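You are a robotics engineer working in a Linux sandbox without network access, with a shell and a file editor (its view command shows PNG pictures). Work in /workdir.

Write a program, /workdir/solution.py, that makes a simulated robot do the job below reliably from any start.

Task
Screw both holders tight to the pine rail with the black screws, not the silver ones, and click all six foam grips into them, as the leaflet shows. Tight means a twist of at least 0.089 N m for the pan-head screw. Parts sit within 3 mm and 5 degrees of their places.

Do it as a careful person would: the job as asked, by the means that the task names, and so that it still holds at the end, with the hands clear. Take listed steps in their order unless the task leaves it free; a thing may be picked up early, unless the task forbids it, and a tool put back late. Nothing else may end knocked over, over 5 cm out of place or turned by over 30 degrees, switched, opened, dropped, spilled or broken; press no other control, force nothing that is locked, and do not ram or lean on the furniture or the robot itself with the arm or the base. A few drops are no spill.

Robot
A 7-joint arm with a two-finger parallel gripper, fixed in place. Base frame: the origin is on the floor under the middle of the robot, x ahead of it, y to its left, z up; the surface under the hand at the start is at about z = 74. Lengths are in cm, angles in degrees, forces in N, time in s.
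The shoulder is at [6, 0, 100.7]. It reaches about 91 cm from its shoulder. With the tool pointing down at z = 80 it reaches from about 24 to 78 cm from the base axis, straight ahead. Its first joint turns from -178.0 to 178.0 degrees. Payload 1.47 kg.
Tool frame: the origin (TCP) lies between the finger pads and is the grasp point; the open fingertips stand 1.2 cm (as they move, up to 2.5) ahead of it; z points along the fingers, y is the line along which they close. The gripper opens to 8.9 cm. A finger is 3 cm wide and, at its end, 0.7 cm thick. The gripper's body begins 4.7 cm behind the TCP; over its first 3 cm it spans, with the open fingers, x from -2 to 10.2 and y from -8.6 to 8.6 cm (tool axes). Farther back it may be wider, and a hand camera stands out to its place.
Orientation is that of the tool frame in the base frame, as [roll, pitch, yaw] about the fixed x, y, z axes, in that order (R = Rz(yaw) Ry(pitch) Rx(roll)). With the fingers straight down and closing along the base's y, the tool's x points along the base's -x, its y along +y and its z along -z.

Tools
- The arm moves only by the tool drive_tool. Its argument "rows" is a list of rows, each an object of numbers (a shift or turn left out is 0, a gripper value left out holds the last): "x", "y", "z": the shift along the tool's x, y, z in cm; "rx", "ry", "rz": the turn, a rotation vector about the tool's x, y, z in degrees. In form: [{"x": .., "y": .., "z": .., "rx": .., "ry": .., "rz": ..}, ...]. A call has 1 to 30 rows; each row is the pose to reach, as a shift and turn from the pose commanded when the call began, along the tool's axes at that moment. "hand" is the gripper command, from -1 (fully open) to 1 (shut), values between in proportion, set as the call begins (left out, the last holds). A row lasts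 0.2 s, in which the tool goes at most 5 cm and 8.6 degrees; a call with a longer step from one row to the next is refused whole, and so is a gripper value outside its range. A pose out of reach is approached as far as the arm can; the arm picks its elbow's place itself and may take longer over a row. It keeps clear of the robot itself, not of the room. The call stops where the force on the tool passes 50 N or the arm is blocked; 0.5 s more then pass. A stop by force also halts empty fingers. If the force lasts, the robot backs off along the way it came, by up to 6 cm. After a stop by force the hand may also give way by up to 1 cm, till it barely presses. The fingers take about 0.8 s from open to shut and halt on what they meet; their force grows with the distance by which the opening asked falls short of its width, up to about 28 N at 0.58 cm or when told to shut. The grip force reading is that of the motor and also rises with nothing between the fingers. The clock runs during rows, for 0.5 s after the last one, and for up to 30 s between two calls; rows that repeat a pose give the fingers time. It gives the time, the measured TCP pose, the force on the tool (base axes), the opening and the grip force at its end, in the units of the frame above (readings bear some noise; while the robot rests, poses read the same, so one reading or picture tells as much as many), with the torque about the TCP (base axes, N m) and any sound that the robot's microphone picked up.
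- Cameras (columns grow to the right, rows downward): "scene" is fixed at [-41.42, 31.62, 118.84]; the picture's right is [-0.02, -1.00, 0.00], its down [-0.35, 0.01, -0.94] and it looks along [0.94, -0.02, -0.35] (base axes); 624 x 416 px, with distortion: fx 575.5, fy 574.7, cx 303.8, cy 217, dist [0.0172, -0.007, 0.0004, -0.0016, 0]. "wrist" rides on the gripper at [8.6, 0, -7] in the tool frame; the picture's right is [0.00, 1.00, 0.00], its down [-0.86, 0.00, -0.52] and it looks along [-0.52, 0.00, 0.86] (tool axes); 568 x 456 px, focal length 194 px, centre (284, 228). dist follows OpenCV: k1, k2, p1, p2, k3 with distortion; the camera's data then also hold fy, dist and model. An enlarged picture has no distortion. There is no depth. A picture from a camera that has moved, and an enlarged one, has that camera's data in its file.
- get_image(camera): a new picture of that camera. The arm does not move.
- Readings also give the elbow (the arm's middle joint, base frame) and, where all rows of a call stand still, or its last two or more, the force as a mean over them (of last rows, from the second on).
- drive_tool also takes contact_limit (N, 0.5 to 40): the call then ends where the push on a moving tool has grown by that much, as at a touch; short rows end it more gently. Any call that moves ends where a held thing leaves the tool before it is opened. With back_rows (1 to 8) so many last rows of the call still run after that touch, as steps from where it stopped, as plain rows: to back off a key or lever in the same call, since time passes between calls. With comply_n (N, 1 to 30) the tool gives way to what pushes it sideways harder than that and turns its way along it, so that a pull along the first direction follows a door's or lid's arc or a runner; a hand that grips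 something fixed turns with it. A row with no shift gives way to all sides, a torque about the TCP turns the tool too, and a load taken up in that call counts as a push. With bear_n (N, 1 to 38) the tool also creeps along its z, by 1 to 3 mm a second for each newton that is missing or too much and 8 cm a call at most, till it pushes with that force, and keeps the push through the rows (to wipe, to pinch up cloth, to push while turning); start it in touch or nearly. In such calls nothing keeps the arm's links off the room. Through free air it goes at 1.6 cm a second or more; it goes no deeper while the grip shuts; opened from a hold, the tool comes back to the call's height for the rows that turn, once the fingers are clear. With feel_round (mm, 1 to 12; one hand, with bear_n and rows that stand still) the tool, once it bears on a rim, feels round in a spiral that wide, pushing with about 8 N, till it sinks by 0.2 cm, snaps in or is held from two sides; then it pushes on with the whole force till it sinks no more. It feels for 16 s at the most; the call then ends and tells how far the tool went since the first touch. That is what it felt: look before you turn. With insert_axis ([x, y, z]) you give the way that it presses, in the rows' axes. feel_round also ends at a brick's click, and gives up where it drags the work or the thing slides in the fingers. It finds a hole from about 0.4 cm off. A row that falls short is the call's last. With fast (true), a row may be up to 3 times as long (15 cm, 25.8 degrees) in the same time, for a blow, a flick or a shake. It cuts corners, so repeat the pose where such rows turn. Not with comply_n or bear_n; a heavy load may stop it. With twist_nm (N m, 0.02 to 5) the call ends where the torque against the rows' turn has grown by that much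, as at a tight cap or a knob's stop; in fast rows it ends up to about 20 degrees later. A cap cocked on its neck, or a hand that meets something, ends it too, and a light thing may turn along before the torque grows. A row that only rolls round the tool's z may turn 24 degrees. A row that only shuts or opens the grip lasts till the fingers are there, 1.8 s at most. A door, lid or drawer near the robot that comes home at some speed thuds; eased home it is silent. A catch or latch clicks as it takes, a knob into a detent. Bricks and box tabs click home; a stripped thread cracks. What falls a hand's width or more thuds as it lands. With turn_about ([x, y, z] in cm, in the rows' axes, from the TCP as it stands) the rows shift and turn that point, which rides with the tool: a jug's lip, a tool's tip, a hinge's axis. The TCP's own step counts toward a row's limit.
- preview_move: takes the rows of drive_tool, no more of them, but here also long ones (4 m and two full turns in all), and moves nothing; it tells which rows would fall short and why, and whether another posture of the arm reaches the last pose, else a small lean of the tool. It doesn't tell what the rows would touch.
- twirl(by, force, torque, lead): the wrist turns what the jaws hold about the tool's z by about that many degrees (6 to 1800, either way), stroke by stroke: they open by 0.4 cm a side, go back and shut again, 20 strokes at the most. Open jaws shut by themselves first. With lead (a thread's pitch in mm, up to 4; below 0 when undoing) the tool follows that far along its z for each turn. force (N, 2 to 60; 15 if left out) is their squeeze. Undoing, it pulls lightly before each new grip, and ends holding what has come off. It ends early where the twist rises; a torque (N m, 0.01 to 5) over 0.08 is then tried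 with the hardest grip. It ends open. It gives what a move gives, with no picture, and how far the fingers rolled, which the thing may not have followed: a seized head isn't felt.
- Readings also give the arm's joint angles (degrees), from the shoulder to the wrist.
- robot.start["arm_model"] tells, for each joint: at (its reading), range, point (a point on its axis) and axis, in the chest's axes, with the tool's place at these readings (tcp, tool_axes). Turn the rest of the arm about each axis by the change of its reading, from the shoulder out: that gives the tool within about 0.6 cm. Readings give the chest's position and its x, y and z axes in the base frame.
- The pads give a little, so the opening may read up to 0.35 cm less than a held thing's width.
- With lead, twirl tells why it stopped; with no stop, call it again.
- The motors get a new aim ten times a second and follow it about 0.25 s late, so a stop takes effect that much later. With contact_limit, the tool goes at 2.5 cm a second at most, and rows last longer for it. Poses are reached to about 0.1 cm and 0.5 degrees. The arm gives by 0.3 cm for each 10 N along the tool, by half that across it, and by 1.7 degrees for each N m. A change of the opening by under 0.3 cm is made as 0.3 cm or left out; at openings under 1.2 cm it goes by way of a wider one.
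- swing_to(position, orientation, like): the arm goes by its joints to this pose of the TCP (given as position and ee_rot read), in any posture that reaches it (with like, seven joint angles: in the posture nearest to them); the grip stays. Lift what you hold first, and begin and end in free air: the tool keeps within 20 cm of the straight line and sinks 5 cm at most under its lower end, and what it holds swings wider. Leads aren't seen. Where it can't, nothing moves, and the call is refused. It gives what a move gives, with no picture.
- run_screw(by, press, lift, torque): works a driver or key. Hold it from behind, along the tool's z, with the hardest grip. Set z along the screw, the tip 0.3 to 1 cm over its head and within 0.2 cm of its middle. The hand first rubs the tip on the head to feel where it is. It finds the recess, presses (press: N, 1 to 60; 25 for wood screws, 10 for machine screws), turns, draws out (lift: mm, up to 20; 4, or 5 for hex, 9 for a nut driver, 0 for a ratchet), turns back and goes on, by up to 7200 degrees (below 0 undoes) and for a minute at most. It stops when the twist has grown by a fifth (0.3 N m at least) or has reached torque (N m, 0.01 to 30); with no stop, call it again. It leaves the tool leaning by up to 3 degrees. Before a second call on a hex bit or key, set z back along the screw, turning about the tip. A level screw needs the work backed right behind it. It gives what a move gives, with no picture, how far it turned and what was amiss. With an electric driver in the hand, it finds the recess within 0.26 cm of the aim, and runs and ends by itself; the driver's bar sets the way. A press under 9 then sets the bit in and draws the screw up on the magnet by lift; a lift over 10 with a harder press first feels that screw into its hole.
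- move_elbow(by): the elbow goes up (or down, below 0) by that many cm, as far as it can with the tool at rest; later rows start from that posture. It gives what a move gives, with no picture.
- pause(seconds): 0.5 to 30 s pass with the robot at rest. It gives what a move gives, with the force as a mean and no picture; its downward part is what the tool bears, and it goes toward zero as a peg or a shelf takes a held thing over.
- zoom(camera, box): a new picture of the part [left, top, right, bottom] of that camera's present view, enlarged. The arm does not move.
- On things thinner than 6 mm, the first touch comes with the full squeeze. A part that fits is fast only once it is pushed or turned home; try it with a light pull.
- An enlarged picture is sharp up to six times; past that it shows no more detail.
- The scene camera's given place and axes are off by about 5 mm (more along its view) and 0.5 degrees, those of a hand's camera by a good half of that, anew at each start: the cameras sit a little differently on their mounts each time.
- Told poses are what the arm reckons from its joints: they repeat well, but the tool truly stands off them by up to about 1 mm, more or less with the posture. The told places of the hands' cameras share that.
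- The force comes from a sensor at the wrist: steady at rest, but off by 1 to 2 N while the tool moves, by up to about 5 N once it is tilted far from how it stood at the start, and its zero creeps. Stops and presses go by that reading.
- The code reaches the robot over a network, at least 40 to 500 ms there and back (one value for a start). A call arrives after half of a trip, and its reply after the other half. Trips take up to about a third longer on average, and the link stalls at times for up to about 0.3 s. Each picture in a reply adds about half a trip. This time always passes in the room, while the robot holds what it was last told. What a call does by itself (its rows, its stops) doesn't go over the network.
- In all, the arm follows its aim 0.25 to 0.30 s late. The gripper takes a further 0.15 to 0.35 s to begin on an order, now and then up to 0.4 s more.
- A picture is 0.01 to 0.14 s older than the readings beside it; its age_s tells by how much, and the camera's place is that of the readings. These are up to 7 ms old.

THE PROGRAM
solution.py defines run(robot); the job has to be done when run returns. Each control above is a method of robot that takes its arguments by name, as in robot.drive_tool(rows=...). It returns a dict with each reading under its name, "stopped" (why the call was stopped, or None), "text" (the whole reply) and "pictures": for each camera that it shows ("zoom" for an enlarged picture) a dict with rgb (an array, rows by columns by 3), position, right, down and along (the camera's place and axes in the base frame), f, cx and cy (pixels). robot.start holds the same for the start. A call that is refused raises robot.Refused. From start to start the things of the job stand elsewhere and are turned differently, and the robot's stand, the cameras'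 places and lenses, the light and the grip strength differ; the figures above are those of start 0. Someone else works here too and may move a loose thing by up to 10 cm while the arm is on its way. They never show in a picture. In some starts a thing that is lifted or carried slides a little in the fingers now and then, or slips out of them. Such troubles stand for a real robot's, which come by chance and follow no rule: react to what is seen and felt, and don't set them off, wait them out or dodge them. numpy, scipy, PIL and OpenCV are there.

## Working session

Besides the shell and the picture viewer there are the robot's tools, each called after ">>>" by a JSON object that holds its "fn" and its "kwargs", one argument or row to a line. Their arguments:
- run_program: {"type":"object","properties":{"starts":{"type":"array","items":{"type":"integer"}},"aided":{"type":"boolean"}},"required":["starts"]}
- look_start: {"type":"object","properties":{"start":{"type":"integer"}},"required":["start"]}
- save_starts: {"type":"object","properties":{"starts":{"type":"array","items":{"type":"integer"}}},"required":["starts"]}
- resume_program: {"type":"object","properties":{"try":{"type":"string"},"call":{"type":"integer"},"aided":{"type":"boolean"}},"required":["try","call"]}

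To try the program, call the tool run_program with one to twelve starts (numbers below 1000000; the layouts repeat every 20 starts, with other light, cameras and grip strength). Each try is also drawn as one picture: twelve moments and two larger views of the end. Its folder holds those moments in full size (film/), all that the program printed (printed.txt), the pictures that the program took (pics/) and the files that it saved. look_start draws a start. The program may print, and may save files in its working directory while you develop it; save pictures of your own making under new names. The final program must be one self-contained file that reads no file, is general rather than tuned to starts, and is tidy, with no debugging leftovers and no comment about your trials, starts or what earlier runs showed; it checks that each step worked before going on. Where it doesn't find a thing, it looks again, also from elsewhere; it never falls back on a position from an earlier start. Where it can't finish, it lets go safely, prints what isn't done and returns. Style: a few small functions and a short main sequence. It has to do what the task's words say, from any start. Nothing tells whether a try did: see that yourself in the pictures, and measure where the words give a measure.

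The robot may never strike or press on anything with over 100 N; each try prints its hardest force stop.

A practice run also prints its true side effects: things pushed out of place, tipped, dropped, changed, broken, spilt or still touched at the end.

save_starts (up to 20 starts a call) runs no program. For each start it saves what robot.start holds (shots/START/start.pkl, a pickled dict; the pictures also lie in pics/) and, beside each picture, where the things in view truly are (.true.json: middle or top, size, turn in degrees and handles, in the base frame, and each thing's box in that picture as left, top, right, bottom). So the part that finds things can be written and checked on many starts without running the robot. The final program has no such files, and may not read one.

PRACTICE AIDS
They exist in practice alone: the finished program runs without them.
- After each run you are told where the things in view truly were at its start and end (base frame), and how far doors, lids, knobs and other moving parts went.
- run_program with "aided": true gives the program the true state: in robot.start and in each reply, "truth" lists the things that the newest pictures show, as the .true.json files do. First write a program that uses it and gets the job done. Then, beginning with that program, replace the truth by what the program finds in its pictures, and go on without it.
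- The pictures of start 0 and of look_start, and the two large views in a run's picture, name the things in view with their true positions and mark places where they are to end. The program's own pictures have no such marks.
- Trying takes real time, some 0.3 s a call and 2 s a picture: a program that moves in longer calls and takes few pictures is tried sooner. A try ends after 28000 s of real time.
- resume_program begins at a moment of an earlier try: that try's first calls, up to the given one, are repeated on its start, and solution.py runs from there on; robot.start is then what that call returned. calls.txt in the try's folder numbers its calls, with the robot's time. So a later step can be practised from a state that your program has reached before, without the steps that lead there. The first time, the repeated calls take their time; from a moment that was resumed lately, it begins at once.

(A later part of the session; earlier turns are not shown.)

View /workdir/runs/094_start56/film.png

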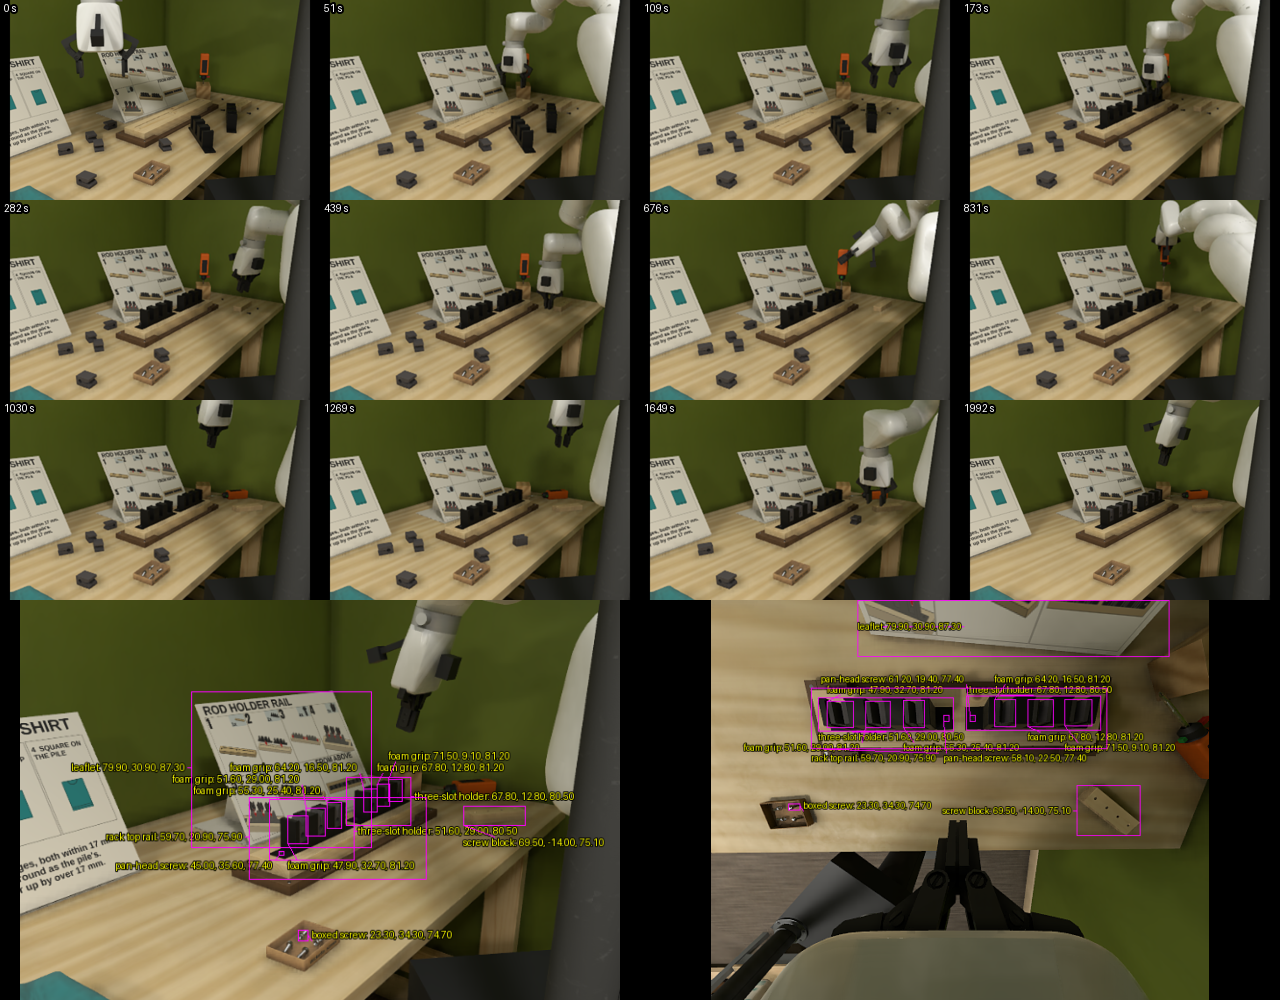

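```bash
cd /workdir && awk '$1>=511 && $1<=524 || $1>=574 && $1<=600' runs/094_start56/trace.txt | cut -c1-95; grep -n "def slide_outline" -A22 src/d_vision.py; grep -n "def woodiness" -A22 src/d_vision.py; grep zoom runs/094_start56/calls.txt | awk '$1>440 && $1<600 {printf "%s ", $1}'; python - <<'E'
import cv2,numpy as np,glob
def pic(r,n):
    for k in range(n,n+4):
        f=glob.glob(f'/workdir/runs/{r}/pics/{k:03d}_zoom.png')
        if f: return cv2.imread(f[0])
I=[pic('094_start56',446),pic('094_start56',514),pic('094_start63',498),cv2.imread('/workdir/runs/094_start56/fit0441_0.jpg'),cv2.imread('/workdir/runs/094_start56/fit0588_0.jpg'),cv2.imread('/workdir/runs/094_start56/tip0443.jpg')]
M=np.vstack([np.hstack(I[:3]),np.hstack(I[3:])]); cv2.imwrite('/workdir/tmp/a.png',cv2.resize(M,None,fx=.75,fy=.75,interpolation=cv2.INTER_AREA))
E
```

```text
511 drive 812.9 n2 h c p[68.12, 5.26, 102.9] F[0.4, 0.2, -2.9] w4.2 f25.5 
513 drive 819.8 n30 h c p[75.28, 3.42, 109.76] F[0.4, 0.3, -2.8] w4.2 f25.9 
514 drive 826.2 n29 h c p[91.38, 2.06, 102.49] F[0.1, 0.1, -2.8] w4.2 f25.5 
515 drive 827.3 n2 h c6 p[91.35, 2.09, 102.65] F[0.1, 0.1, -2.7] w4.2 f25.6 
517 drive 829.5 n7 h c p[93.25, -0.51, 101.19] F[0.2, 0.1, -2.8] w4.2 f26.2 
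518 drive 831.0 n4 h c p[93.3, -0.51, 100.11] F[0.3, 0.4, -2.7] w4.2 f25.6 
519 drive 832.2 n4 h c2.5 p[93.29, -0.56, 99.76] F[0.1, 0.3, -2.1] w4.2 f25.6 stopped in row 3:
520 drive 833.0 n1 h c p[93.18, -0.45, 100.18] F[0.3, 0.1, -2.8] w4.2 f26.2 
521 drive 834.1 n2 h c p[93.12, -0.35, 100.13] F[0.1, 0.1, -2.9] w4.2 f25.8 
522 drive 835.5 n4 h c2.5 p[93.15, -0.4, 99.73] F[0.2, 0.1, -1.1] w4.2 f25.9 stopped in row 4: 
523 drive 836.5 n1 h c p[93.05, -0.42, 100.11] F[0.2, 0.2, -3.0] w4.2 f25.6 
524 drive 837.7 n3 h c p[93.28, -0.8, 100.19] F[0.3, 0.1, -3.0] w4.2 f25.5 
574 drive 911.5 n2 h c p[68.01, 4.88, 103.3] F[0.3, 0.0, -3.0] w4.2 f26.0 
576 drive 918.5 n30 h c p[75.26, 6.66, 105.56] F[0.0, -0.1, -3.4] w4.2 f26.1 
577 drive 925.0 n29 h c p[82.09, 8.27, 107.88] F[0.1, -0.1, -2.8] w4.2 f25.6 
579 drive 926.8 n5 h c p[79.36, -3.36, 107.98] F[0.0, -0.2, -2.9] w4.2 f26.4 
580 drive 927.8 n2 h c6 p[79.3, -3.33, 107.79] F[0.2, -0.2, -2.8] w4.2 f26.1 
582 drive 929.3 n3 h c p[79.4, -3.51, 109.9] F[0.2, -0.1, -2.9] w4.2 f25.8 
583 drive 930.9 n5 h1.0 c p[79.39, -3.5, 109.9] F[0.1, 0.1, -2.8] w4.2 f25.9 
584 drive 937.6 n30 h c p[74.05, 0.52, 106.82] F[0.2, -0.6, -2.8] w4.2 f25.1 
585 drive 944.3 n30 h c p[68.7, 4.34, 103.72] F[0.4, -0.3, -2.9] w4.2 f25.6 
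586 drive 945.9 n5 h c p[67.93, 4.99, 103.15] F[0.2, -0.4, -2.9] w4.2 f25.9 
587 drive 947.0 n2 h c6 p[67.96, 4.94, 103.26] F[0.1, -0.1, -2.9] w4.2 f25.6 
589 drive 948.2 n2 h c p[68.09, 5.0, 103.36] F[0.1, -0.3, -2.9] w4.2 f25.7 
591 drive 955.1 n30 h c p[75.28, 6.6, 105.63] F[-0.1, -0.3, -3.0] w4.2 f25.8 
592 drive 961.8 n30 h c p[82.36, 8.16, 108.22] F[-0.6, -0.2, -2.7] w4.2 f25.6 
593 drive 962.9 n1 h c p[82.51, 8.11, 108.19] F[-0.3, 0.1, -2.8] w4.2 f25.8 
595 drive 964.8 n5 h c p[79.65, -3.49, 108.04] F[0.1, 0.0, -3.0] w4.2 f25.5 
597 drive 966.3 n3 h c p[79.72, -3.48, 110.1] F[0.1, 0.0, -2.9] w4.2 f26.4 
598 drive 968.0 n5 h1.0 c p[79.71, -3.49, 110.11] F[0.1, -0.1, -3.1] w4.2 f25.3 
599 drive 969.4 n30 h c p[78.96, -2.9, 109.76] F[0.3, -0.4, 0.0] w2.85 f2.1 stopped in row 5: t
600 drive 970.6 n3 h c p[78.99, -2.89, 111.72] F[0.1, -0.2, 0.1] w0.0 f21.1 
117:def slide_outline(view, pieces, pose, reach, sign):
118-    """The level shift, within `reach`, that lays the pieces' outlines on edges, and how well it does (up to 1).
119-
120-    `sign` is 1 for pieces darker than their background, -1 for lighter ones, and 0 for either.
121-    """
122-    shifts = np.float32(grid(np.eye(4), reach, reach, 0.02))
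123-    slopes = np.dstack(np.gradient(np.log(view.grey() + 15))[::-1]) / 0.05
124-    score = np.zeros(shifts.shape[:2])
125-    for piece in pieces:
126-        points, _, normals = outline(view, [piece], pose, view.clear())
127-        for point, (x, y) in zip(apply(pose, points), normals):
128-            out, along = np.tanh(sample(slopes, view.pixels(point + shifts)) @ [[x, y], [y, -x]]).transpose(2, 0, 1)
129-            score += (sign * out if sign else abs(out) - abs(along)) / max(len(points), 12) / len(pieces)
130-    return shifts[np.unravel_index(score.argmax(), score.shape)], score.max()
131-
132-
133-def find_steps(image, pixels, normals, reach):
134-    """Along each normal, where the image rises most steeply, and how steeply."""
135-    along = np.arange(-np.ceil(reach) - 1, np.ceil(reach) + 1.1, 0.5)
136-    lines = pixels[:, None] + along[None, :, None] * normals[:, None]
137-    profile = sum(sample(image, lines + k * normals[:, None, ::-1] * (1, -1)) for k in (-1.2, 0, 1.2)) / 3
138-    slope, along = (profile[:, 2:] - profile[:, :-2]), along[1:-1]
139-    best = (slope * np.exp(-0.5 * (along / reach) ** 2))[:, 1:-1].argmax(1) + 1
45:    def woodiness(self):
46-        """High on wood, lit or shaded; low on black and grey things."""
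47-        red, _, blue = self.logs()
48-        return red - 0.65 * blue
49-
50-    def dullness(self):
51-        """Low on orange things only."""
52-        red, green, _ = self.logs()
53-        return np.minimum(green - red, -0.3)
54-
55-    def specks(self):
56-        """Low on small dark things."""
57-        size = round(0.04 * self.f) | 1
58-        return -cv2.morphologyEx(self.woodiness(), cv2.MORPH_BLACKHAT, np.ones((size, size)))
59-
60-    def paper_edges(self):
61-        """Low where paper begins beyond wood."""
62-        red, _, blue = self.logs()
63-        return cv2.filter2D(red - blue, -1, np.float32([[0.25]] * 4 + [[0]] * 7 + [[-0.25]] * 4))
64-
65-
66-def sample(image, pixels):
67-    return cv2.remap(image, np.float32(pixels), None, cv2.INTER_LINEAR)
441 443 447 510 512 516 573 575 578 581 588 590 594 596 Traceback (most recent call last):
  File "<stdin>", line 7, in <module>
    return _nx.concatenate(arrs, 1, dtype=dtype, casting=casting)
           ~~~~~~~~~~~~~~~^^^^^^^^^^^^^^^^^^^^^^^^^^^^^^^^^^^^^^^
ValueError: all the input arrays must have same number of dimensions, but the array at index 0 has 3 dimension(s) and the array at index 1 has 1 dimension(s)
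```

View /workdir/tmp/a.png

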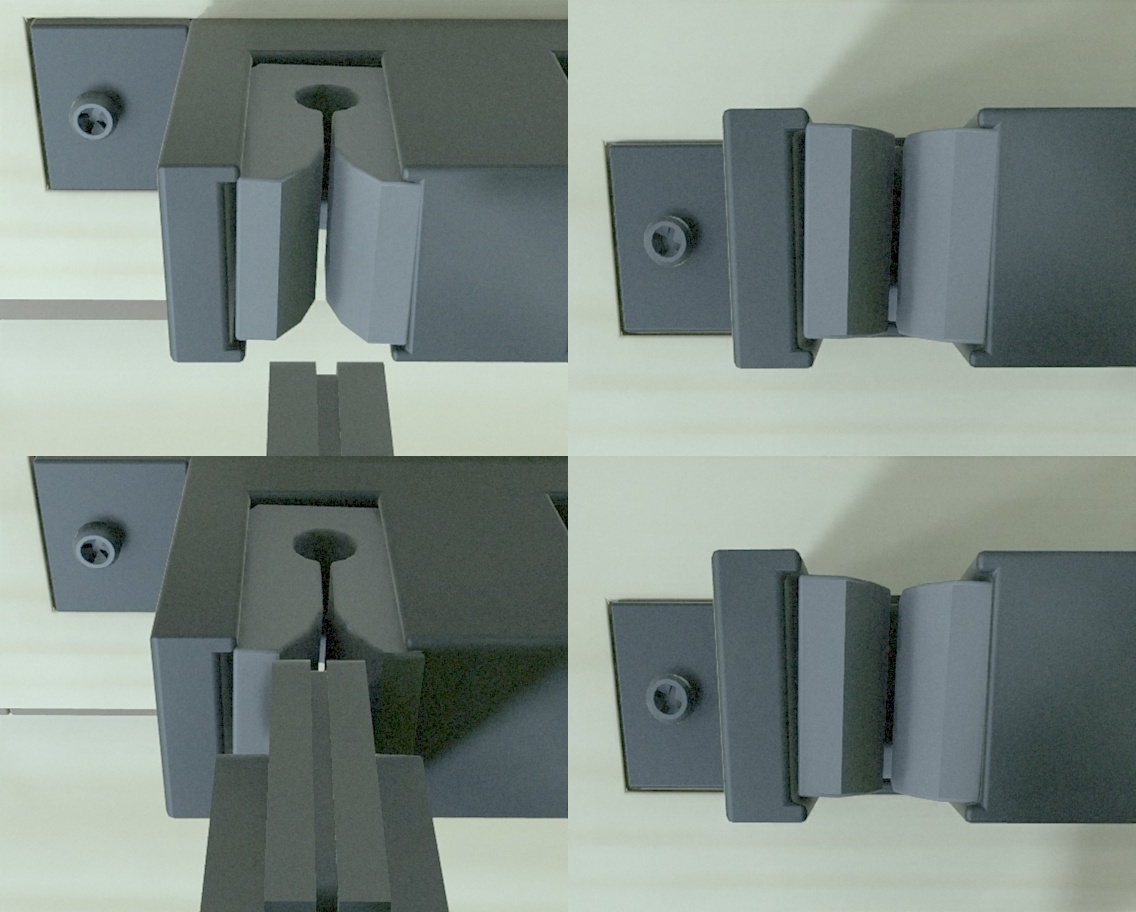

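```bash
cd /workdir && wc -l src/*.py && cat src/i_job.py
```

```text
  102 src/a_geometry.py
   73 src/b_shapes.py
  122 src/c_arm.py
  199 src/d_vision.py
   58 src/e_space.py
  162 src/f_kinds.py
  183 src/g_bench.py
  162 src/h_handling.py
  413 src/i_job.py
 1474 total
# ---------------------------------------------------------------- the job

TIGHT = 0.089  # N m
MOST_LEAN = 53  # of the fingers to the screwdriver; with more, its tip leaves the picture


def look_over(bench):
    """Find the rail and the loose things; where one is missing, look again from elsewhere."""
    if not bench.arm.mount.any():
        bench.find_rail()
    for aside in (0, 4, -4):
        bench.survey(aside)
        if len(bench.loose + bench.fitted) == Driver.count + Holder.count + Foam.count + Screw.count:
            return


def clear_jig(bench):
    """Fetch the screws that lie too close to the rail to be reached once the holders are on."""
    for part in bench.loose:
        if isinstance(part, Screw) and (abs(origin(inverse(bench.rail) @ part.pose)) < (31, 9, 9)).all():
            bench.inspect(part)
            take(bench, part)
            lay_out(bench, part.pose)


def count_as_fitted(bench, part, pose):
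    part.pose = pose
    bench.loose.remove(part)
    bench.fitted.append(part)


def fitted_at(bench, place):
    return next((part for part in bench.fitted if gap(part.pose, place) < 1), None)


def count_as_loose(bench, part):
    bench.fitted.remove(part)
    bench.loose.append(part)


def on_holder(bench, number, x, height):
    """An upright pose on the left (0) or right (1) holder, `x` to the right of its middle."""
    pose = bench.fitted[number].pose
    return pose @ SQUARE[int(axis(pose, X) @ axis(bench.rail, X) < 0)] @ shift((x, 0, height))


def sight_holder(bench, number, place):
    """The rail has play in its jig: see where a holder is now, and return where a place on it has gone."""
    holder = bench.fitted[number]
    before = holder.pose
    if not bench.fit(holder, [bench.arm.look(origin(place), 7)], [before], holder.seated, 0.5):
        raise Trouble('a holder is not where it was seated')
    return holder.pose @ inverse(before) @ place


def feel_home(bench, place, hover, slacks, stride):
    """Lower the held part into its place; while it stops short by over a (growing) slack, try again on a spiral."""
    arm = bench.arm
    for count in range(16):
        aim = shift(stride * np.sqrt(count) * heading(137.5 * count)) @ place @ bench.grasp
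        arm.move(raised(aim, hover), step=0.5, rest=1)
        check_grip(bench)
        above = lower(arm, aim, 2.5, 0.2)
        DEBUG('home', count, origin(inverse(place) @ arm.pose @ inverse(bench.grasp))[:2], above)
        if above < np.interp(count, (0, 5), slacks):
            return check_grip(bench)
        arm.move(raised(aim, hover), step=0.5)
    raise Trouble(f'the {bench.held.name} does not sink into its place')


def set_in_recess(bench, recess):
    """Put the held holder into a recess, aiming by the pilot hole on the camera's side."""
    arm = bench.arm
    place = carry(bench, handy(bench, [recess @ half for half in SQUARE[:2]]), (0, -3.6, 1.3))
    look_in_hand(bench, 0.7)
    hole = max((place @ shift(x * X) for x in HOLE_AT), key=lambda hole: origin(hole) @ axis(arm.pose, X))
    off, match = slide_outline(arm.look(origin(hole), 2.5), PILOT_HOLE, hole, 0.6, 1)
    DEBUG('slide', bench, PILOT_HOLE, hole, off, match)
    place = shift(off * (match > 0.6)) @ place
    arm.move(raised(place @ bench.grasp, 1.3), step=1)
    feel_home(bench, place, 0.8, (0.07, 0.12), 0.03)
    release(bench)
    return place


def seat_holder(bench, number):
    recess = bench.rail @ shift((HOLDER_AT[number], 0, SEAT))
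    holder = nearest(bench, Holder, recess)
    upright = bench.inspect(holder)
    for _ in range(5):
        take(bench, holder)
        if not upright:
            lay_out(bench, recess)
            upright = bench.inspect(holder)
            continue
        place = set_in_recess(bench, recess)
        if not bench.fit(holder, bench.two_views(holder), [place], holder.set_down, 1):
            break
        corners = apply(inverse(place) @ holder.pose, HOLDER[0]) - HOLDER[0]
        DEBUG('seated', corners[::2, 2], origin(inverse(recess) @ holder.pose))
        if abs(corners).max() < 0.45 and np.ptp(corners[:, 2]) < 0.2 and corners[:, 2].mean() < 0.16:
            holder.shape = SUNK_HOLDER
            return count_as_fitted(bench, holder, level([*holder.pose[:2, 3], recess[2, 3]], holder.yaw()))
    raise Trouble('a holder does not lie flat in its recess')


def facing_holder(bench, point, x, twists):
    """Upright poses at the end `x` of a holder, the fingers pointing at it or, by a twist, away from the robot."""
    away = yaw_of(axis(bench.rail, Y)) - yaw_of(axis(bench.grasp, Z))
    return [level(point, away + np.sign(x) * (90 - twist)) for twist in twists]


def gather(bench, part, spot):
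    """Pinch up a part that lies astray about a spot on a dark holder. Returns False if what is there holds fast."""
    arm, bench.held = bench.arm, None
    height = 1.5 * part.radius
    for clearance in (0.25, 0.15, 0.05):
        bench.back_out()
        arm.grip(2.4 * part.radius)
        over = bench.travel(*(spot @ hand_at(height * Z, yaw, 0, fingertip(0) * Z) for yaw in (0, 180)))
        lower(arm, raised(over, clearance - height))
        if arm.grip(0) > 0.15:
            grasp = inverse(spot @ part.rests[0]) @ arm.pose
            if arm.move(raised(arm.pose, 0.6), step=0.06, contact_limit=5):
                arm.grip(2.4 * part.radius)
                return False
            bench.held, bench.grasp, bench.span = part, grasp, arm.width + part.squash / 2
            break
    return True


def gather_screw(bench, screw, number, x):
    return gather(bench, screw, on_holder(bench, number, x + 0.3 * np.sign(x), TAB))


def find_head(bench, place):
    """How far the head of a standing screw is from its place, or None if it is not seen there."""
    off, match = slide_outline(bench.arm.look(origin(place), 2), SCREW_HEAD, place, 0.3, 0)
    DEBUG('slide', bench, SCREW_HEAD, place, off, match)
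    return off if match > 0.18 else None


def start_screw(bench, number, x):
    """Stand a screw in its hole."""
    head = on_holder(bench, number, x, SCREW_TIP)
    take_for_fitting(bench, Screw, head)
    screw = bench.held
    place = carry(bench, facing_holder(bench, origin(head), x, range(0, 61, 6)), (0, -7.5, 1.3))
    look_in_hand(bench)
    place = sight_holder(bench, number, place)
    bench.arm.move(raised(place @ bench.grasp, 1.3), step=1)
    try:
        feel_home(bench, place, 0.9, (0.16, 0.3), 0.06)
        release(bench)
        if find_head(bench, place) is None:
            raise Trouble('a screw does not stand upright in its hole')
    except Trouble:
        if not bench.held or bench.arm.width < 0.15:
            gather_screw(bench, screw, number, x)
        raise
    count_as_fitted(bench, screw, place)


def find_tip(bench):
    """See where the tip of the held screwdriver is, and take that as a tilt in the fingers."""
    arm, driver = bench.arm, bench.held
    driver.pose = arm.pose @ inverse(bench.grasp)
    off, match = slide_outline(arm.look(origin(driver.pose), 3), BIT, driver.pose, 1.8, -1)
    DEBUG('slide', bench, BIT, driver.pose, off, match)
    if match < 0.4:
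        raise Trouble('the tip of the screwdriver is not in sight')
    lever = origin(driver.pose) - origin(arm.pose)
    tilt = turn(np.degrees(np.cross(lever, off) / (lever @ lever)))
    bench.grasp = inverse(shift(origin(driver.pose) + off) @ tilt @ shift(-origin(driver.pose)) @ driver.pose) @ arm.pose


def sight_driver(bench, number, x):
    """See how the screwdriver sits in the fingers, its tip before a holder's dark side. Returns its place on a screw there."""
    places = facing_holder(bench, origin(on_holder(bench, number, x, SCREW_TIP)), x, (70, 80, 60, 90, 50))
    sighting = (-4 * np.sign(x), -4.5, 5)
    place = carry(bench, places, sighting)
    look_in_hand(bench, 0.5)
    bench.arm.move(shift(axis(bench.rail, sighting)) @ place @ bench.grasp, rest=1)
    find_tip(bench)
    return place


def bring_driver(bench, number, x):
    """Bring the screwdriver over a hole, and return its pose in the head of a screw that stands there."""
    arm = bench.arm
    if bench.held and bench.grasp[2, 2] > -np.cos(np.radians(MOST_LEAN)):
        put_driver_back(bench)
    if not bench.held:
        driver = nearest(bench, Driver, bench.stand)
        bench.inspect(driver)
        bench.stand = level([*driver.pose[:2, 3], bench.stand[2, 3]], driver.yaw())
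        take(bench, driver)
    place = sight_driver(bench, number, x)
    arm.move(shift(axis(bench.rail, (0, -4.5, 3))) @ place @ bench.grasp, raised(place @ bench.grasp, 1.4), step=1.5, rest=1)
    return sight_holder(bench, number, place)


def press(arm, free, sound, force, depth, give):
    """Press down harder and harder, giving way sideways, till a sound is heard or the force or the depth is reached."""
    lowest = arm.pose[2, 3] - depth
    for _ in range(16):
        push = arm.force - free
        DEBUG('pressing', _, arm.pose[2, 3] - lowest - depth, push, arm.torque)
        if sound in arm.heard or push[2] > force or arm.pose[2, 3] < lowest:
            break
        arm.move(shift([*(give * push[:2]), -0.3]) @ arm.pose, step=0.11, rest=8)


def ease(bench, height, force, torque):
    """Slide the screwdriver's tip up or down to a height, giving way to whatever adds to the wrist's force and torque."""
    arm = bench.arm
    for count in range(40):
        tip, push = arm.pose @ inverse(bench.grasp), arm.force - force
        twist = (arm.torque - torque - np.cross(origin(tip) - origin(arm.pose), push) / 100)[2]
        way = height - tip[2, 3]
        drag = -np.sign(way) * push[2]
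        DEBUG('ease', way, push, twist)
        if abs(way) < 0.2:
            return
        free = drag < -2 or drag < 1.5 and abs(twist) < 0.1
        step = np.clip(way, -0.5, 0.3) if free else 0.12 * np.sign(way * (3 - drag))
        back = np.clip(6 * twist, -2, 2) + (-1) ** count * (drag > 1.5)
        arm.move(shift([*np.clip(0.05 * push[:2], -0.15, 0.15), step]) @ tip @ turn(back * Z) @ bench.grasp, rest=3)
        check_grip(bench)
    raise Trouble('the bit sticks')


def run_in(bench, place):
    """Set the bit into a screw and press. Returns whether the clutch has clicked with the head down on the holder."""
    arm, aim = bench.arm, place @ bench.grasp
    for _ in range(4):
        arm.move(raised(aim, 1), rest=3)
        force, torque, arm.heard = arm.force, arm.torque, ''
        above = lower(arm, aim, 2, 0.4)
        DEBUG('touch', above, origin(inverse(place) @ arm.pose @ inverse(bench.grasp)))
        if gap(arm.pose @ inverse(bench.grasp), raised(place, above)) < 0.13:
            break
    press(arm, force, 'click', 20, 2 + above, 0.015)
    DEBUG('press', arm.pose[2, 3] - aim[2, 3], arm.force - force, arm.torque[2] - torque[2])
    tight = 'click' in arm.heard and arm.pose[2, 3] < aim[2, 3] - 0.85 and arm.torque[2] - torque[2] > TIGHT
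    ease(bench, place[2, 3], force, torque)
    arm.move(raised(arm.pose, 2), step=1)
    return tight


def drive_screw(bench, number, x):
    """Drive a screw tight. One that has fallen over, or does not take, is picked off to be stood up anew."""
    head = on_holder(bench, number, x, SCREW_TIP)
    if not fitted_at(bench, head):
        start_screw(bench, number, x)
    screw = fitted_at(bench, head)
    for _ in range(3):
        place = bring_driver(bench, number, x)
        off = find_head(bench, place)
        if off is None and not screw.driven:
            break
        screw.driven = True
        if run_in(bench, place if off is None else shift(off) @ place):
            return
        DEBUG('!! not tight')
    put_driver_back(bench)
    screw.driven = not gather_screw(bench, screw, number, x)
    if not screw.driven:
        count_as_loose(bench, screw)
    raise Trouble('a screw is not tight')


def stands(bench):
    """Where the screwdriver may go back: where it stood or, if its block has been moved, at a hole seen near there."""
    yield bench.stand
    top, views = raised(bench.stand, BLOCK_TOP), []
    for side in (6, -6):
        bench.travel(*(bench.stand @ bench.grasp @ shift((0, side * part, -back)) for part in (1, 0.3) for back in (19, 23, 15)))
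        views.append(bench.arm.look(origin(top), 15))
    for socket, _ in search(views, (top, 12, 12), Socket, [])[:6]:
        x, _, z = apply(inverse(bench.leaflet), origin(socket.pose))
        if abs(x) > 22 or z > 2:
            yield raised(socket.pose, -BLOCK_TOP)


def find_socket(bench):
    """Bring the screwdriver beside the socket of its block, and return the pose in which it is to stand there."""
    for stand in stands(bench):
        goals = [raised(stand @ bench.grasp @ shift((0, side, -3)), 7.5) for side in (2, -2)]
        if any(map(bench.space().allows, goals)):
            bench.travel(*goals)
            off, match = slide_outline(bench.arm.look(apply(stand, BLOCK_TOP * Z), 2.5), SOCKET, stand, 1, 1)
            DEBUG('socket', off, match)
            if match > 0.52:
                return shift(off) @ stand
    raise Trouble('the block of the screwdriver is not in sight')


def put_driver_back(bench):
    arm = bench.arm
    if bench.held:
        sight_driver(bench, 1, HOLE_AT[1])
        bench.stand = find_socket(bench)
        arm.move(raised(bench.stand @ bench.grasp, 8), step=1, rest=3)
        force, torque = arm.force, arm.torque
        feel_home(bench, raised(bench.stand, 5.2), 1.8, (0.3, 0.55), 0.25)
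        ease(bench, bench.stand[2, 3] + 0.5, force, torque)
        lower(arm, bench.stand @ bench.grasp, 4, 0.2)
        release(bench, 2)


def drop_foam(bench, number, x):
    """Set a foam grip's foot into its pocket, well in the middle, and let it slide down."""
    entry = on_holder(bench, number, x, HOLDER_TOP + 0.8)
    take_for_fitting(bench, Foam, entry)
    foam = bench.held
    bench.tried.add((number, x))
    bench.arm.heard = ''
    entry = sight_holder(bench, number, carry(bench, handy(bench, [entry @ half for half in SQUARE[:2]]), 2.5 * Z))
    feel_home(bench, entry, 1.8, (0.6, 0.65), 0.1)
    bench.arm.centre(entry @ bench.grasp)
    DEBUG('entry', origin(inverse(entry) @ bench.arm.pose @ inverse(bench.grasp)), bench.arm.width, bench.arm.squeeze)
    bench.arm.grip(bench.span - foam.squash / 2)
    release(bench)
    bench.loose.remove(foam)


def click_foam(bench, number, x):
    """Press the foam grip in a pocket home with the shut fingers. Returns False if the pocket is empty."""
    arm, top = bench.arm, on_holder(bench, number, x, SLOT_FLOOR + 4.2)
    arm.grip(0)
    hands = (turn(lean * Y) @ hand_at(0 * Z, yaw, 0, fingertip(0) * Z) for lean in (0, -8, 8, -16, 16) for yaw in (90, -90))
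    touch = raised(bench.travel(*(raised(top, 4) @ hand for hand in hands)), -4)
    free = arm.rest()
    for _ in range(4):
        above = lower(arm, touch, 4, 0.8)
        DEBUG('top', above)
        if -0.6 < above < 1.5:
            press(arm, free, 'snap', 36, 1 + above, 0.035)
        proud = arm.pose[2, 3] - touch[2, 3]
        arm.move(raised(touch, 4), step=1, rest=1)
        DEBUG('foam', bench, raised(top, -2.1))
        arm.heard = arm.heard.split('pop')[-1]
        if above < -0.6 or 'snap' in arm.heard:
            return above > -0.6
    if proud > 0.8:
        gather(bench, Foam(top), raised(top, 0.2))
    raise Trouble('a foam grip has not clicked')


def fit_foam(bench, number, x):
    """Fill a pocket, unless a foam grip has already gone into it in an earlier go."""
    if not ((number, x) in bench.tried and click_foam(bench, number, x)):
        drop_foam(bench, number, x)
        if not click_foam(bench, number, x):
            raise Trouble('a foam grip has missed its pocket')
    bench.fitted.append(Foam(on_holder(bench, number, x, SLOT_FLOOR + 2.1)))


def empty_hand(bench):
    """Feel whether the fingers still hold something, and if so put it down."""
    arm, part = bench.arm, bench.held
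    if part and grip_part(arm, part, bench.span) > 0.15 and arm.squeeze > 1.5:
        put_driver_back(bench) if isinstance(part, Driver) else lay_out(bench, arm.pose)
    bench.held = None


def withdraw(bench):
    """Put down what the fingers still hold, on the bench if nowhere else, and take the hand away."""
    with contextlib.suppress(Trouble):
        empty_hand(bench)
    if bench.held:
        bench.back_out()
        lay_out(bench, bench.arm.pose)
    if bench.rail is not None:
        bench.travel(bench.rail @ HOME)


def let_go(bench):
    """Set the held part down gently on whatever is under it."""
    lower(bench.arm, raised(bench.arm.pose, BENCH_HEIGHT - bench.arm.pose[2, 3]))
    release(bench)


def attempt(bench, step, *details):
    """Do a step; after trouble, empty the hand, see where everything lies now and try again."""
    for tries in range(12):
        try:
            if tries:
                bench.back_out()
            if tries and step not in (look_over, withdraw):
                empty_hand(bench)
                look_over(bench)
            step(bench, *details)
            return True
        except (Trouble, bench.arm.robot.Refused) as trouble:
            print(f'Trouble: {trouble}.')
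    return False


def run(robot):
    bench = Bench(Arm(robot))
    holes, slots = (list(itertools.product((0, 1), places)) for places in (HOLE_AT, SLOT_AT))
    steps = [(look_over,), (clear_jig,), (seat_holder, 0), (seat_holder, 1)]
    steps += [(step, *hole) for step in (start_screw, drive_screw) for hole in holes] + [(put_driver_back,)]
    steps += [(fit_foam, *slot) for slot in slots]
    while steps and attempt(bench, *steps[0]):
        DEBUG('stage', bench, steps[0][0].__name__, *steps[0][1:])
        steps.pop(0)
    if not attempt(bench, withdraw) and bench.held:
        let_go(bench)
    for step, *details in steps:
        print('Not done:', step.__name__.replace('_', ' '), *details)
```

```bash
cd /workdir && cat src/h_handling.py src/c_arm.py
```

```text
# ---------------------------------------------------------------- handling


def nearest(bench, kind, place):
    parts = [part for part in bench.loose if type(part) is kind]
    if not parts:
        raise Trouble(f'no loose {kind.name} is in sight')
    return min(parts, key=lambda part: gap(part.pose, place))


def lower(arm, goal, force=3.0, beyond=0.0):
    """Come straight down to a pose, gently. Returns how far above it the hand has stopped."""
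    for height, step in ((0.5, 0.4), (-beyond, 0.08)):
        if arm.pose[2, 3] > goal[2, 3] + height + 0.1 and arm.move(raised(goal, height), step=step, contact_limit=force):
            break
    return arm.pose[2, 3] - goal[2, 3]


def hovers(arm, space, part, pose):
    """Poses above a grasp from which nothing hides the part."""
    eye = apply(pose @ inverse(arm.camera.tool), arm.camera.eye)
    heights = part.hover + np.array([0, 2, 5, 9])
    return [raised(pose, height) for height in heights if space.in_sight(apply(part.pose, part.middle), eye + height * Z)]


def grip_part(arm, part, width):
    """Shut the fingers on a hard part, or squeeze a soft one a little. Returns the opening."""
    return arm.grip(width - part.squash if part.squash else 0)


def single_out(arm, screw, opening):
    """While the fingers have closed on two screws side by side, edge toward the head of the one and try again."""
    way = heading(facing(arm.pose))
    for _ in range(8):
        if arm.width < 1.15:
            return
        arm.grip(opening)
        arm.move(shift(np.copysign(0.25, way @ axis(screw.pose, Z)) * way) @ arm.pose, contact_limit=3)
        arm.grip(0)


def pick(bench, part, grasp, width, opening):
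    """Take a part, the tool at `grasp` in the part's frame, after a last look from just above."""
    arm, planned = bench.arm, part.pose
    arm.grip(opening)
    bench.travel(*hovers(arm, bench.space(opening, part), part, planned @ grasp))
    if not bench.fit(part, [arm.look(apply(planned, part.middle), part.radius)], [planned], part.lying, 0.5, 0.22):
        raise Trouble(f'a {part.name} has been moved')
    arm.move(raised(part.pose @ grasp, part.hover - 0.3), step=1.5)
    above = lower(arm, part.pose @ grasp, 2.5, 0.15 * isinstance(part, Screw))
    DEBUG('lowered', above)
    if above > 0.3:
        raise Trouble(f'the fingers met something beside a {part.name}')
    grip_part(arm, part, width)
    if isinstance(part, Screw) and width < 1:
        single_out(arm, part, opening)
    off = origin(inverse(part.pose @ grasp) @ arm.pose) * (1, 0, 1)
    bench.held, bench.grasp, bench.span = part, grasp @ shift(off), width
    check_grip(bench)
    arm.move(raised(arm.pose, 8 if isinstance(part, Driver) else 2), step=0.7)
    check_grip(bench)


def take(bench, part):
    """Take a part in the plainest way that has room and keeps it in sight."""
    arm, spaces = bench.arm, {}

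    def cost(way):
        return way[0] + abs(wrap(facing(way[1]) - yaw_of(origin(way[1]) - arm.chain.points[0]))) / 150

    for spare, (_, pose, width, opening) in itertools.product((0, -0.2, -0.5), sorted(part.grasps(bench.floor(part)), key=cost)):
        space = spaces[opening] = spaces.get(opening) or bench.space(opening, part)
        if space.allows(pose, spare, 8) and hovers(arm, space, part, pose):
            DEBUG('take', part.name, _, spare, width, opening, axis(inverse(bench.rail) @ pose, Z))
            return pick(bench, part, inverse(part.pose) @ pose, width, opening)
    raise Trouble(f'there is no room to take a {part.name}')


def check_grip(bench):
    if abs(bench.arm.width - bench.span) > 0.5 + bench.held.squash or bench.arm.squeeze < 1.5:
        raise Trouble(f'the {bench.held.name} is not in the fingers as it should be')


def look_in_hand(bench, least=0.4):
    """See how the held part sits in the fingers now."""
    arm, part = bench.arm, bench.held
    check_grip(bench)
    part.pose = arm.pose @ inverse(bench.grasp)
    view = arm.look(apply(part.pose, part.middle), part.radius)
    if not any(bench.fit(part, [view], [part.pose], part.gripped, reach, least) for reach in (0.6, 2)):
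        raise Trouble(f'the {part.name} has shifted in the fingers')
    bench.grasp = inverse(part.pose) @ arm.pose


def carry(bench, places, offset):
    """Bring the held part to an offset (in the rail's axes) from the first of the places that has room; return that."""
    space = bench.space(bench.span + 0.6, load=False)
    places = [place for headroom in (15, 9, 3) for place in places if space.allows(place @ bench.grasp, -0.1, headroom)]
    goals = [shift(axis(bench.rail, offset)) @ place @ bench.grasp for place in places]
    goal = bench.travel(*goals)
    return next(place for place, other in zip(places, goals) if other is goal)


def handy(bench, places):
    """The places, sorted by how little the wrist has to turn to bring the held part there."""
    def spin(place):
        joints = bench.arm.chain.posture(place @ bench.grasp)
        return 999 if joints is None else abs(joints - bench.arm.joints).max()
    return sorted(places, key=spin)


def release(bench, play=1.0):
    arm, part = bench.arm, bench.held
    part.pose = arm.pose @ inverse(bench.grasp)
    arm.grip(bench.span + play)
    bench.held = None
    arm.move(raised(arm.pose, part.hover + 1), step=1)


def resting_places(bench, points):
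    """Poses for the held part at these points: first those where its fitting grasp has room, last those as it is held."""
    part = bench.held
    rest = part.on_its_side if isinstance(part, Driver) else part.rests[0]
    spots = [bench.rail @ level(point, yaw) @ rest for point in points for yaw in (180, 0, 200, -20, 220, -40, 165, 15)]
    if hasattr(part, 'fitting'):
        empty = bench.space(part.fitting[2], load=False)
        roomy = (spot for spot in spots if empty.allows(raised(spot @ part.fitting[0], 1.2), 1))
        spots = itertools.chain(roomy, spots, (spot @ turn(90 * X) for spot in spots))
    yield from (spot @ quarter for spot in spots for quarter in SQUARE)
    held = turn(turn_of(bench.arm.pose @ inverse(bench.grasp)))
    lowest = min(apply(held, cloud(part.shape))[:, 2].min(), apply(held @ bench.grasp, cloud(hand_shape(1)))[:, 2].min())
    yield from (level(apply(bench.rail, point) - lowest * Z, yaw) @ held for point in points for yaw in (180, 0))


def lay_out(bench, near):
    """Lay the held part on a free spot before the rail."""
    space = bench.space(bench.span + 1)
    points = sorted(itertools.product(range(-28, 25, 4), (-14, -18, -11, -22), (0,)),
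                    key=lambda point: norm(apply(bench.rail, point) - origin(near)) + 3 * abs(point[1] + 14))
    points = [point for point in points if norm(apply(bench.rail, point) - origin(bench.held.pose)) > 3.5]
    free = (place for place in resting_places(bench, points) if space.allows(raised(place @ bench.grasp, 1.5), 1))
    place = carry(bench, list(itertools.islice(free, 8)), 3 * Z)
    lower(bench.arm, place @ bench.grasp, 2.0, 0.1)
    release(bench)


def take_for_fitting(bench, kind, place):
    """Take a screw or a foam grip from behind; lay it out anew till the hand has room for that."""
    part = nearest(bench, kind, place)
    grasp, width, opening = part.fitting
    for _ in range(5):
        known = bench.inspect(part)
        x, y, _ = apply(inverse(bench.rail), origin(part.pose))
        space = bench.space(opening, part)
        for quarter in SQUARE if known and abs(x) < 30 and y < -8 else ():
            if space.allows(raised(part.pose @ quarter @ grasp, 0.5), 0.3):
                return pick(bench, part, quarter @ grasp, width, opening)
        take(bench, part)
        lay_out(bench, place)
    raise Trouble(f'a {part.name} does not stay as it is laid')


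# ---------------------------------------------------------------- the arm

LEAST_BEND = 33  # of the elbow, which is straight at 23 degrees


class Trouble(Exception):
    """A step did not work."""


class Chain:
    """The arm's kinematics."""

    def __init__(self, start):
        model, chest = start['arm_model'], np.array(start['chest position'])
        self.zero, self.limits = np.array(model['at']), np.array(model['range']).T
        self.limits[0, 3] = LEAST_BEND
        self.points, self.axes = chest + model['point'], np.array([a / norm(a) for a in model['axis']])
        self.tool = shift(chest + model['tcp']) @ turn(turn_of(np.array(model['tool_axes']).T))

    def forward(self, joints):
        """The tool's pose, and a point and the direction of each joint's axis."""
        pose, points, axes = np.eye(4), [], []
        for point, direction, angle in zip(self.points, self.axes, joints - self.zero):
            points.append(apply(pose, point))
            axes.append(axis(pose, direction))
            pose = pose @ shift(point) @ turn(direction * angle) @ shift(-point)
        return pose @ self.tool, np.array(points), np.array(axes)

    def solve(self, goal, joints, margin=0):
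        """Joint angles near the given ones that reach the goal and keep a margin from their limits, or None."""
        for _ in range(30):
            joints = np.clip(joints, self.limits[0] + margin, self.limits[1] - margin)
            pose, points, axes = self.forward(joints)
            miss = np.r_[origin(goal) - origin(pose), 25 * np.radians(turn_of(goal @ inverse(pose)))]
            if norm(miss) < 0.05:
                return joints
            slopes = np.vstack([np.cross(axes, origin(pose) - points).T, 25 * axes.T])
            step = np.degrees(slopes.T @ np.linalg.solve(slopes @ slopes.T + np.eye(6), miss))
            joints = joints + step * min(1, 25 / np.abs(step).max())
        return None

    def posture(self, goal):
        """An elbow-up posture that reaches the goal, or None."""
        bearing = yaw_of(apply(goal, -24.7 * Z) - self.points[0])
        joints = self.solve(goal, [bearing, 10, 0, 90, 0, 70, wrap(bearing - facing(goal))], 6)
        return joints if joints is not None and abs(joints[2]) < 45 and joints[5] > 0 else None


class Arm:
    """The robot's controls, in terms of poses in the base frame."""

    def __init__(self, robot):
        self.robot, self.chain, self.mount, self.heard = robot, Chain(robot.start), np.zeros(6), ''
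        self.note(robot.start)
        self.camera = View(robot.start['pictures']['wrist'], self.mount, self.pose, self.width)

    def note(self, reply):
        self.pose = shift(reply['position'])
        self.pose[:3, :3] = Rotation.from_euler('xyz', reply['ee_rot'], degrees=True).as_matrix()
        self.width, self.squeeze, self.joints = reply['gripper_width'], reply['finger_force'], np.array(reply['joint angles'])
        self.force, self.torque = np.array(reply.get('mean force', reply['force'])), np.array(reply['wrist_torque'])
        self.heard += ''.join(line for line in reply['text'].splitlines() if line.startswith('heard'))
        return reply['stopped']

    def follow(self, poses, **options):
        """One call through these poses. Returns why it was stopped, or None."""
        moves = [inverse(self.pose) @ pose for pose in poses]
        rows = [dict(zip(('x', 'y', 'z', 'rx', 'ry', 'rz'), np.r_[origin(m), turn_of(m)].tolist())) for m in moves]
        return self.note(self.robot.drive_tool(rows=rows, **options))

    def move(self, *goals, step=4.0, rest=0, **options):
        """Go straight from goal to goal, `step` cm a row. Returns why it was stopped, or None."""
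        poses = [pose for leg in zip((self.pose, *goals), goals) for pose in between(*leg, step)] + [goals[-1]] * rest
        for first in range(0, len(poses), 30):
            stopped = self.follow(poses[first:first + 30], **options)
            if stopped or gap(self.pose, poses[first:first + 30][-1]) > 1.5:
                return stopped or 'the arm fell short'
        return None

    def centre(self, goal):
        """Close the last gap to the upright line through a pose."""
        for _ in range(5):
            aim = raised(goal, self.pose[2, 3] - goal[2, 3])
            if gap(self.pose, aim) > 0.05:
                self.move(aim, rest=1)

    def swing(self, goal, joints):
        """Go by the joints to a posture, if the arm finds a way."""
        angles = Rotation.from_matrix(goal[:3, :3]).as_euler('xyz', degrees=True).tolist()
        with contextlib.suppress(self.robot.Refused):
            self.robot.swing_to(position=origin(goal).tolist(), orientation=angles, like=joints.tolist())
            self.note(self.robot.pause(seconds=0.5))

    def bend_elbow(self):
        """Bring back an elbow that has come straight, keeping the hand's direction."""
        if self.joints[3] < LEAST_BEND + 2:
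            nearer = shift(2.5 * heading(yaw_of(self.chain.points[0] - origin(self.pose)))) @ self.pose
            self.swing(nearer, self.joints + (50 - self.joints[3]) * np.array([0, -0.5, 0, 1, 0, -0.5, 0]))

    def rest(self):
        """The force on the tool, read while it stands still."""
        self.follow([self.pose] * 3)
        return self.force

    def grip(self, width):
        self.follow([self.pose] * 5, hand=float(np.clip(1 - 2 * width / 8.87, -1, 1)))
        return self.width

    def look(self, point=None, radius=None):
        """A wrist picture: the whole view, or enlarged to show `radius` cm round a point."""
        if point is None:
            picture = self.robot.get_image(camera='wrist')['pictures']['wrist']
        else:
            seen = apply(self.camera.tool @ inverse(self.pose), point)
            size = np.array(self.camera.rgb.shape[1::-1])
            half = size / 2 * np.clip(2.3 * radius * self.camera.f / norm(seen - self.camera.eye) / size[1], 1 / 6, 1)
            middle = np.clip(self.camera.pixels(seen), half, size - half)
            corners = np.r_[middle - half, middle + half].round().astype(int).tolist()
            picture = self.robot.zoom(camera='wrist', box=corners)['pictures']['zoom']
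        return View(picture, self.mount, self.pose, self.width)
```

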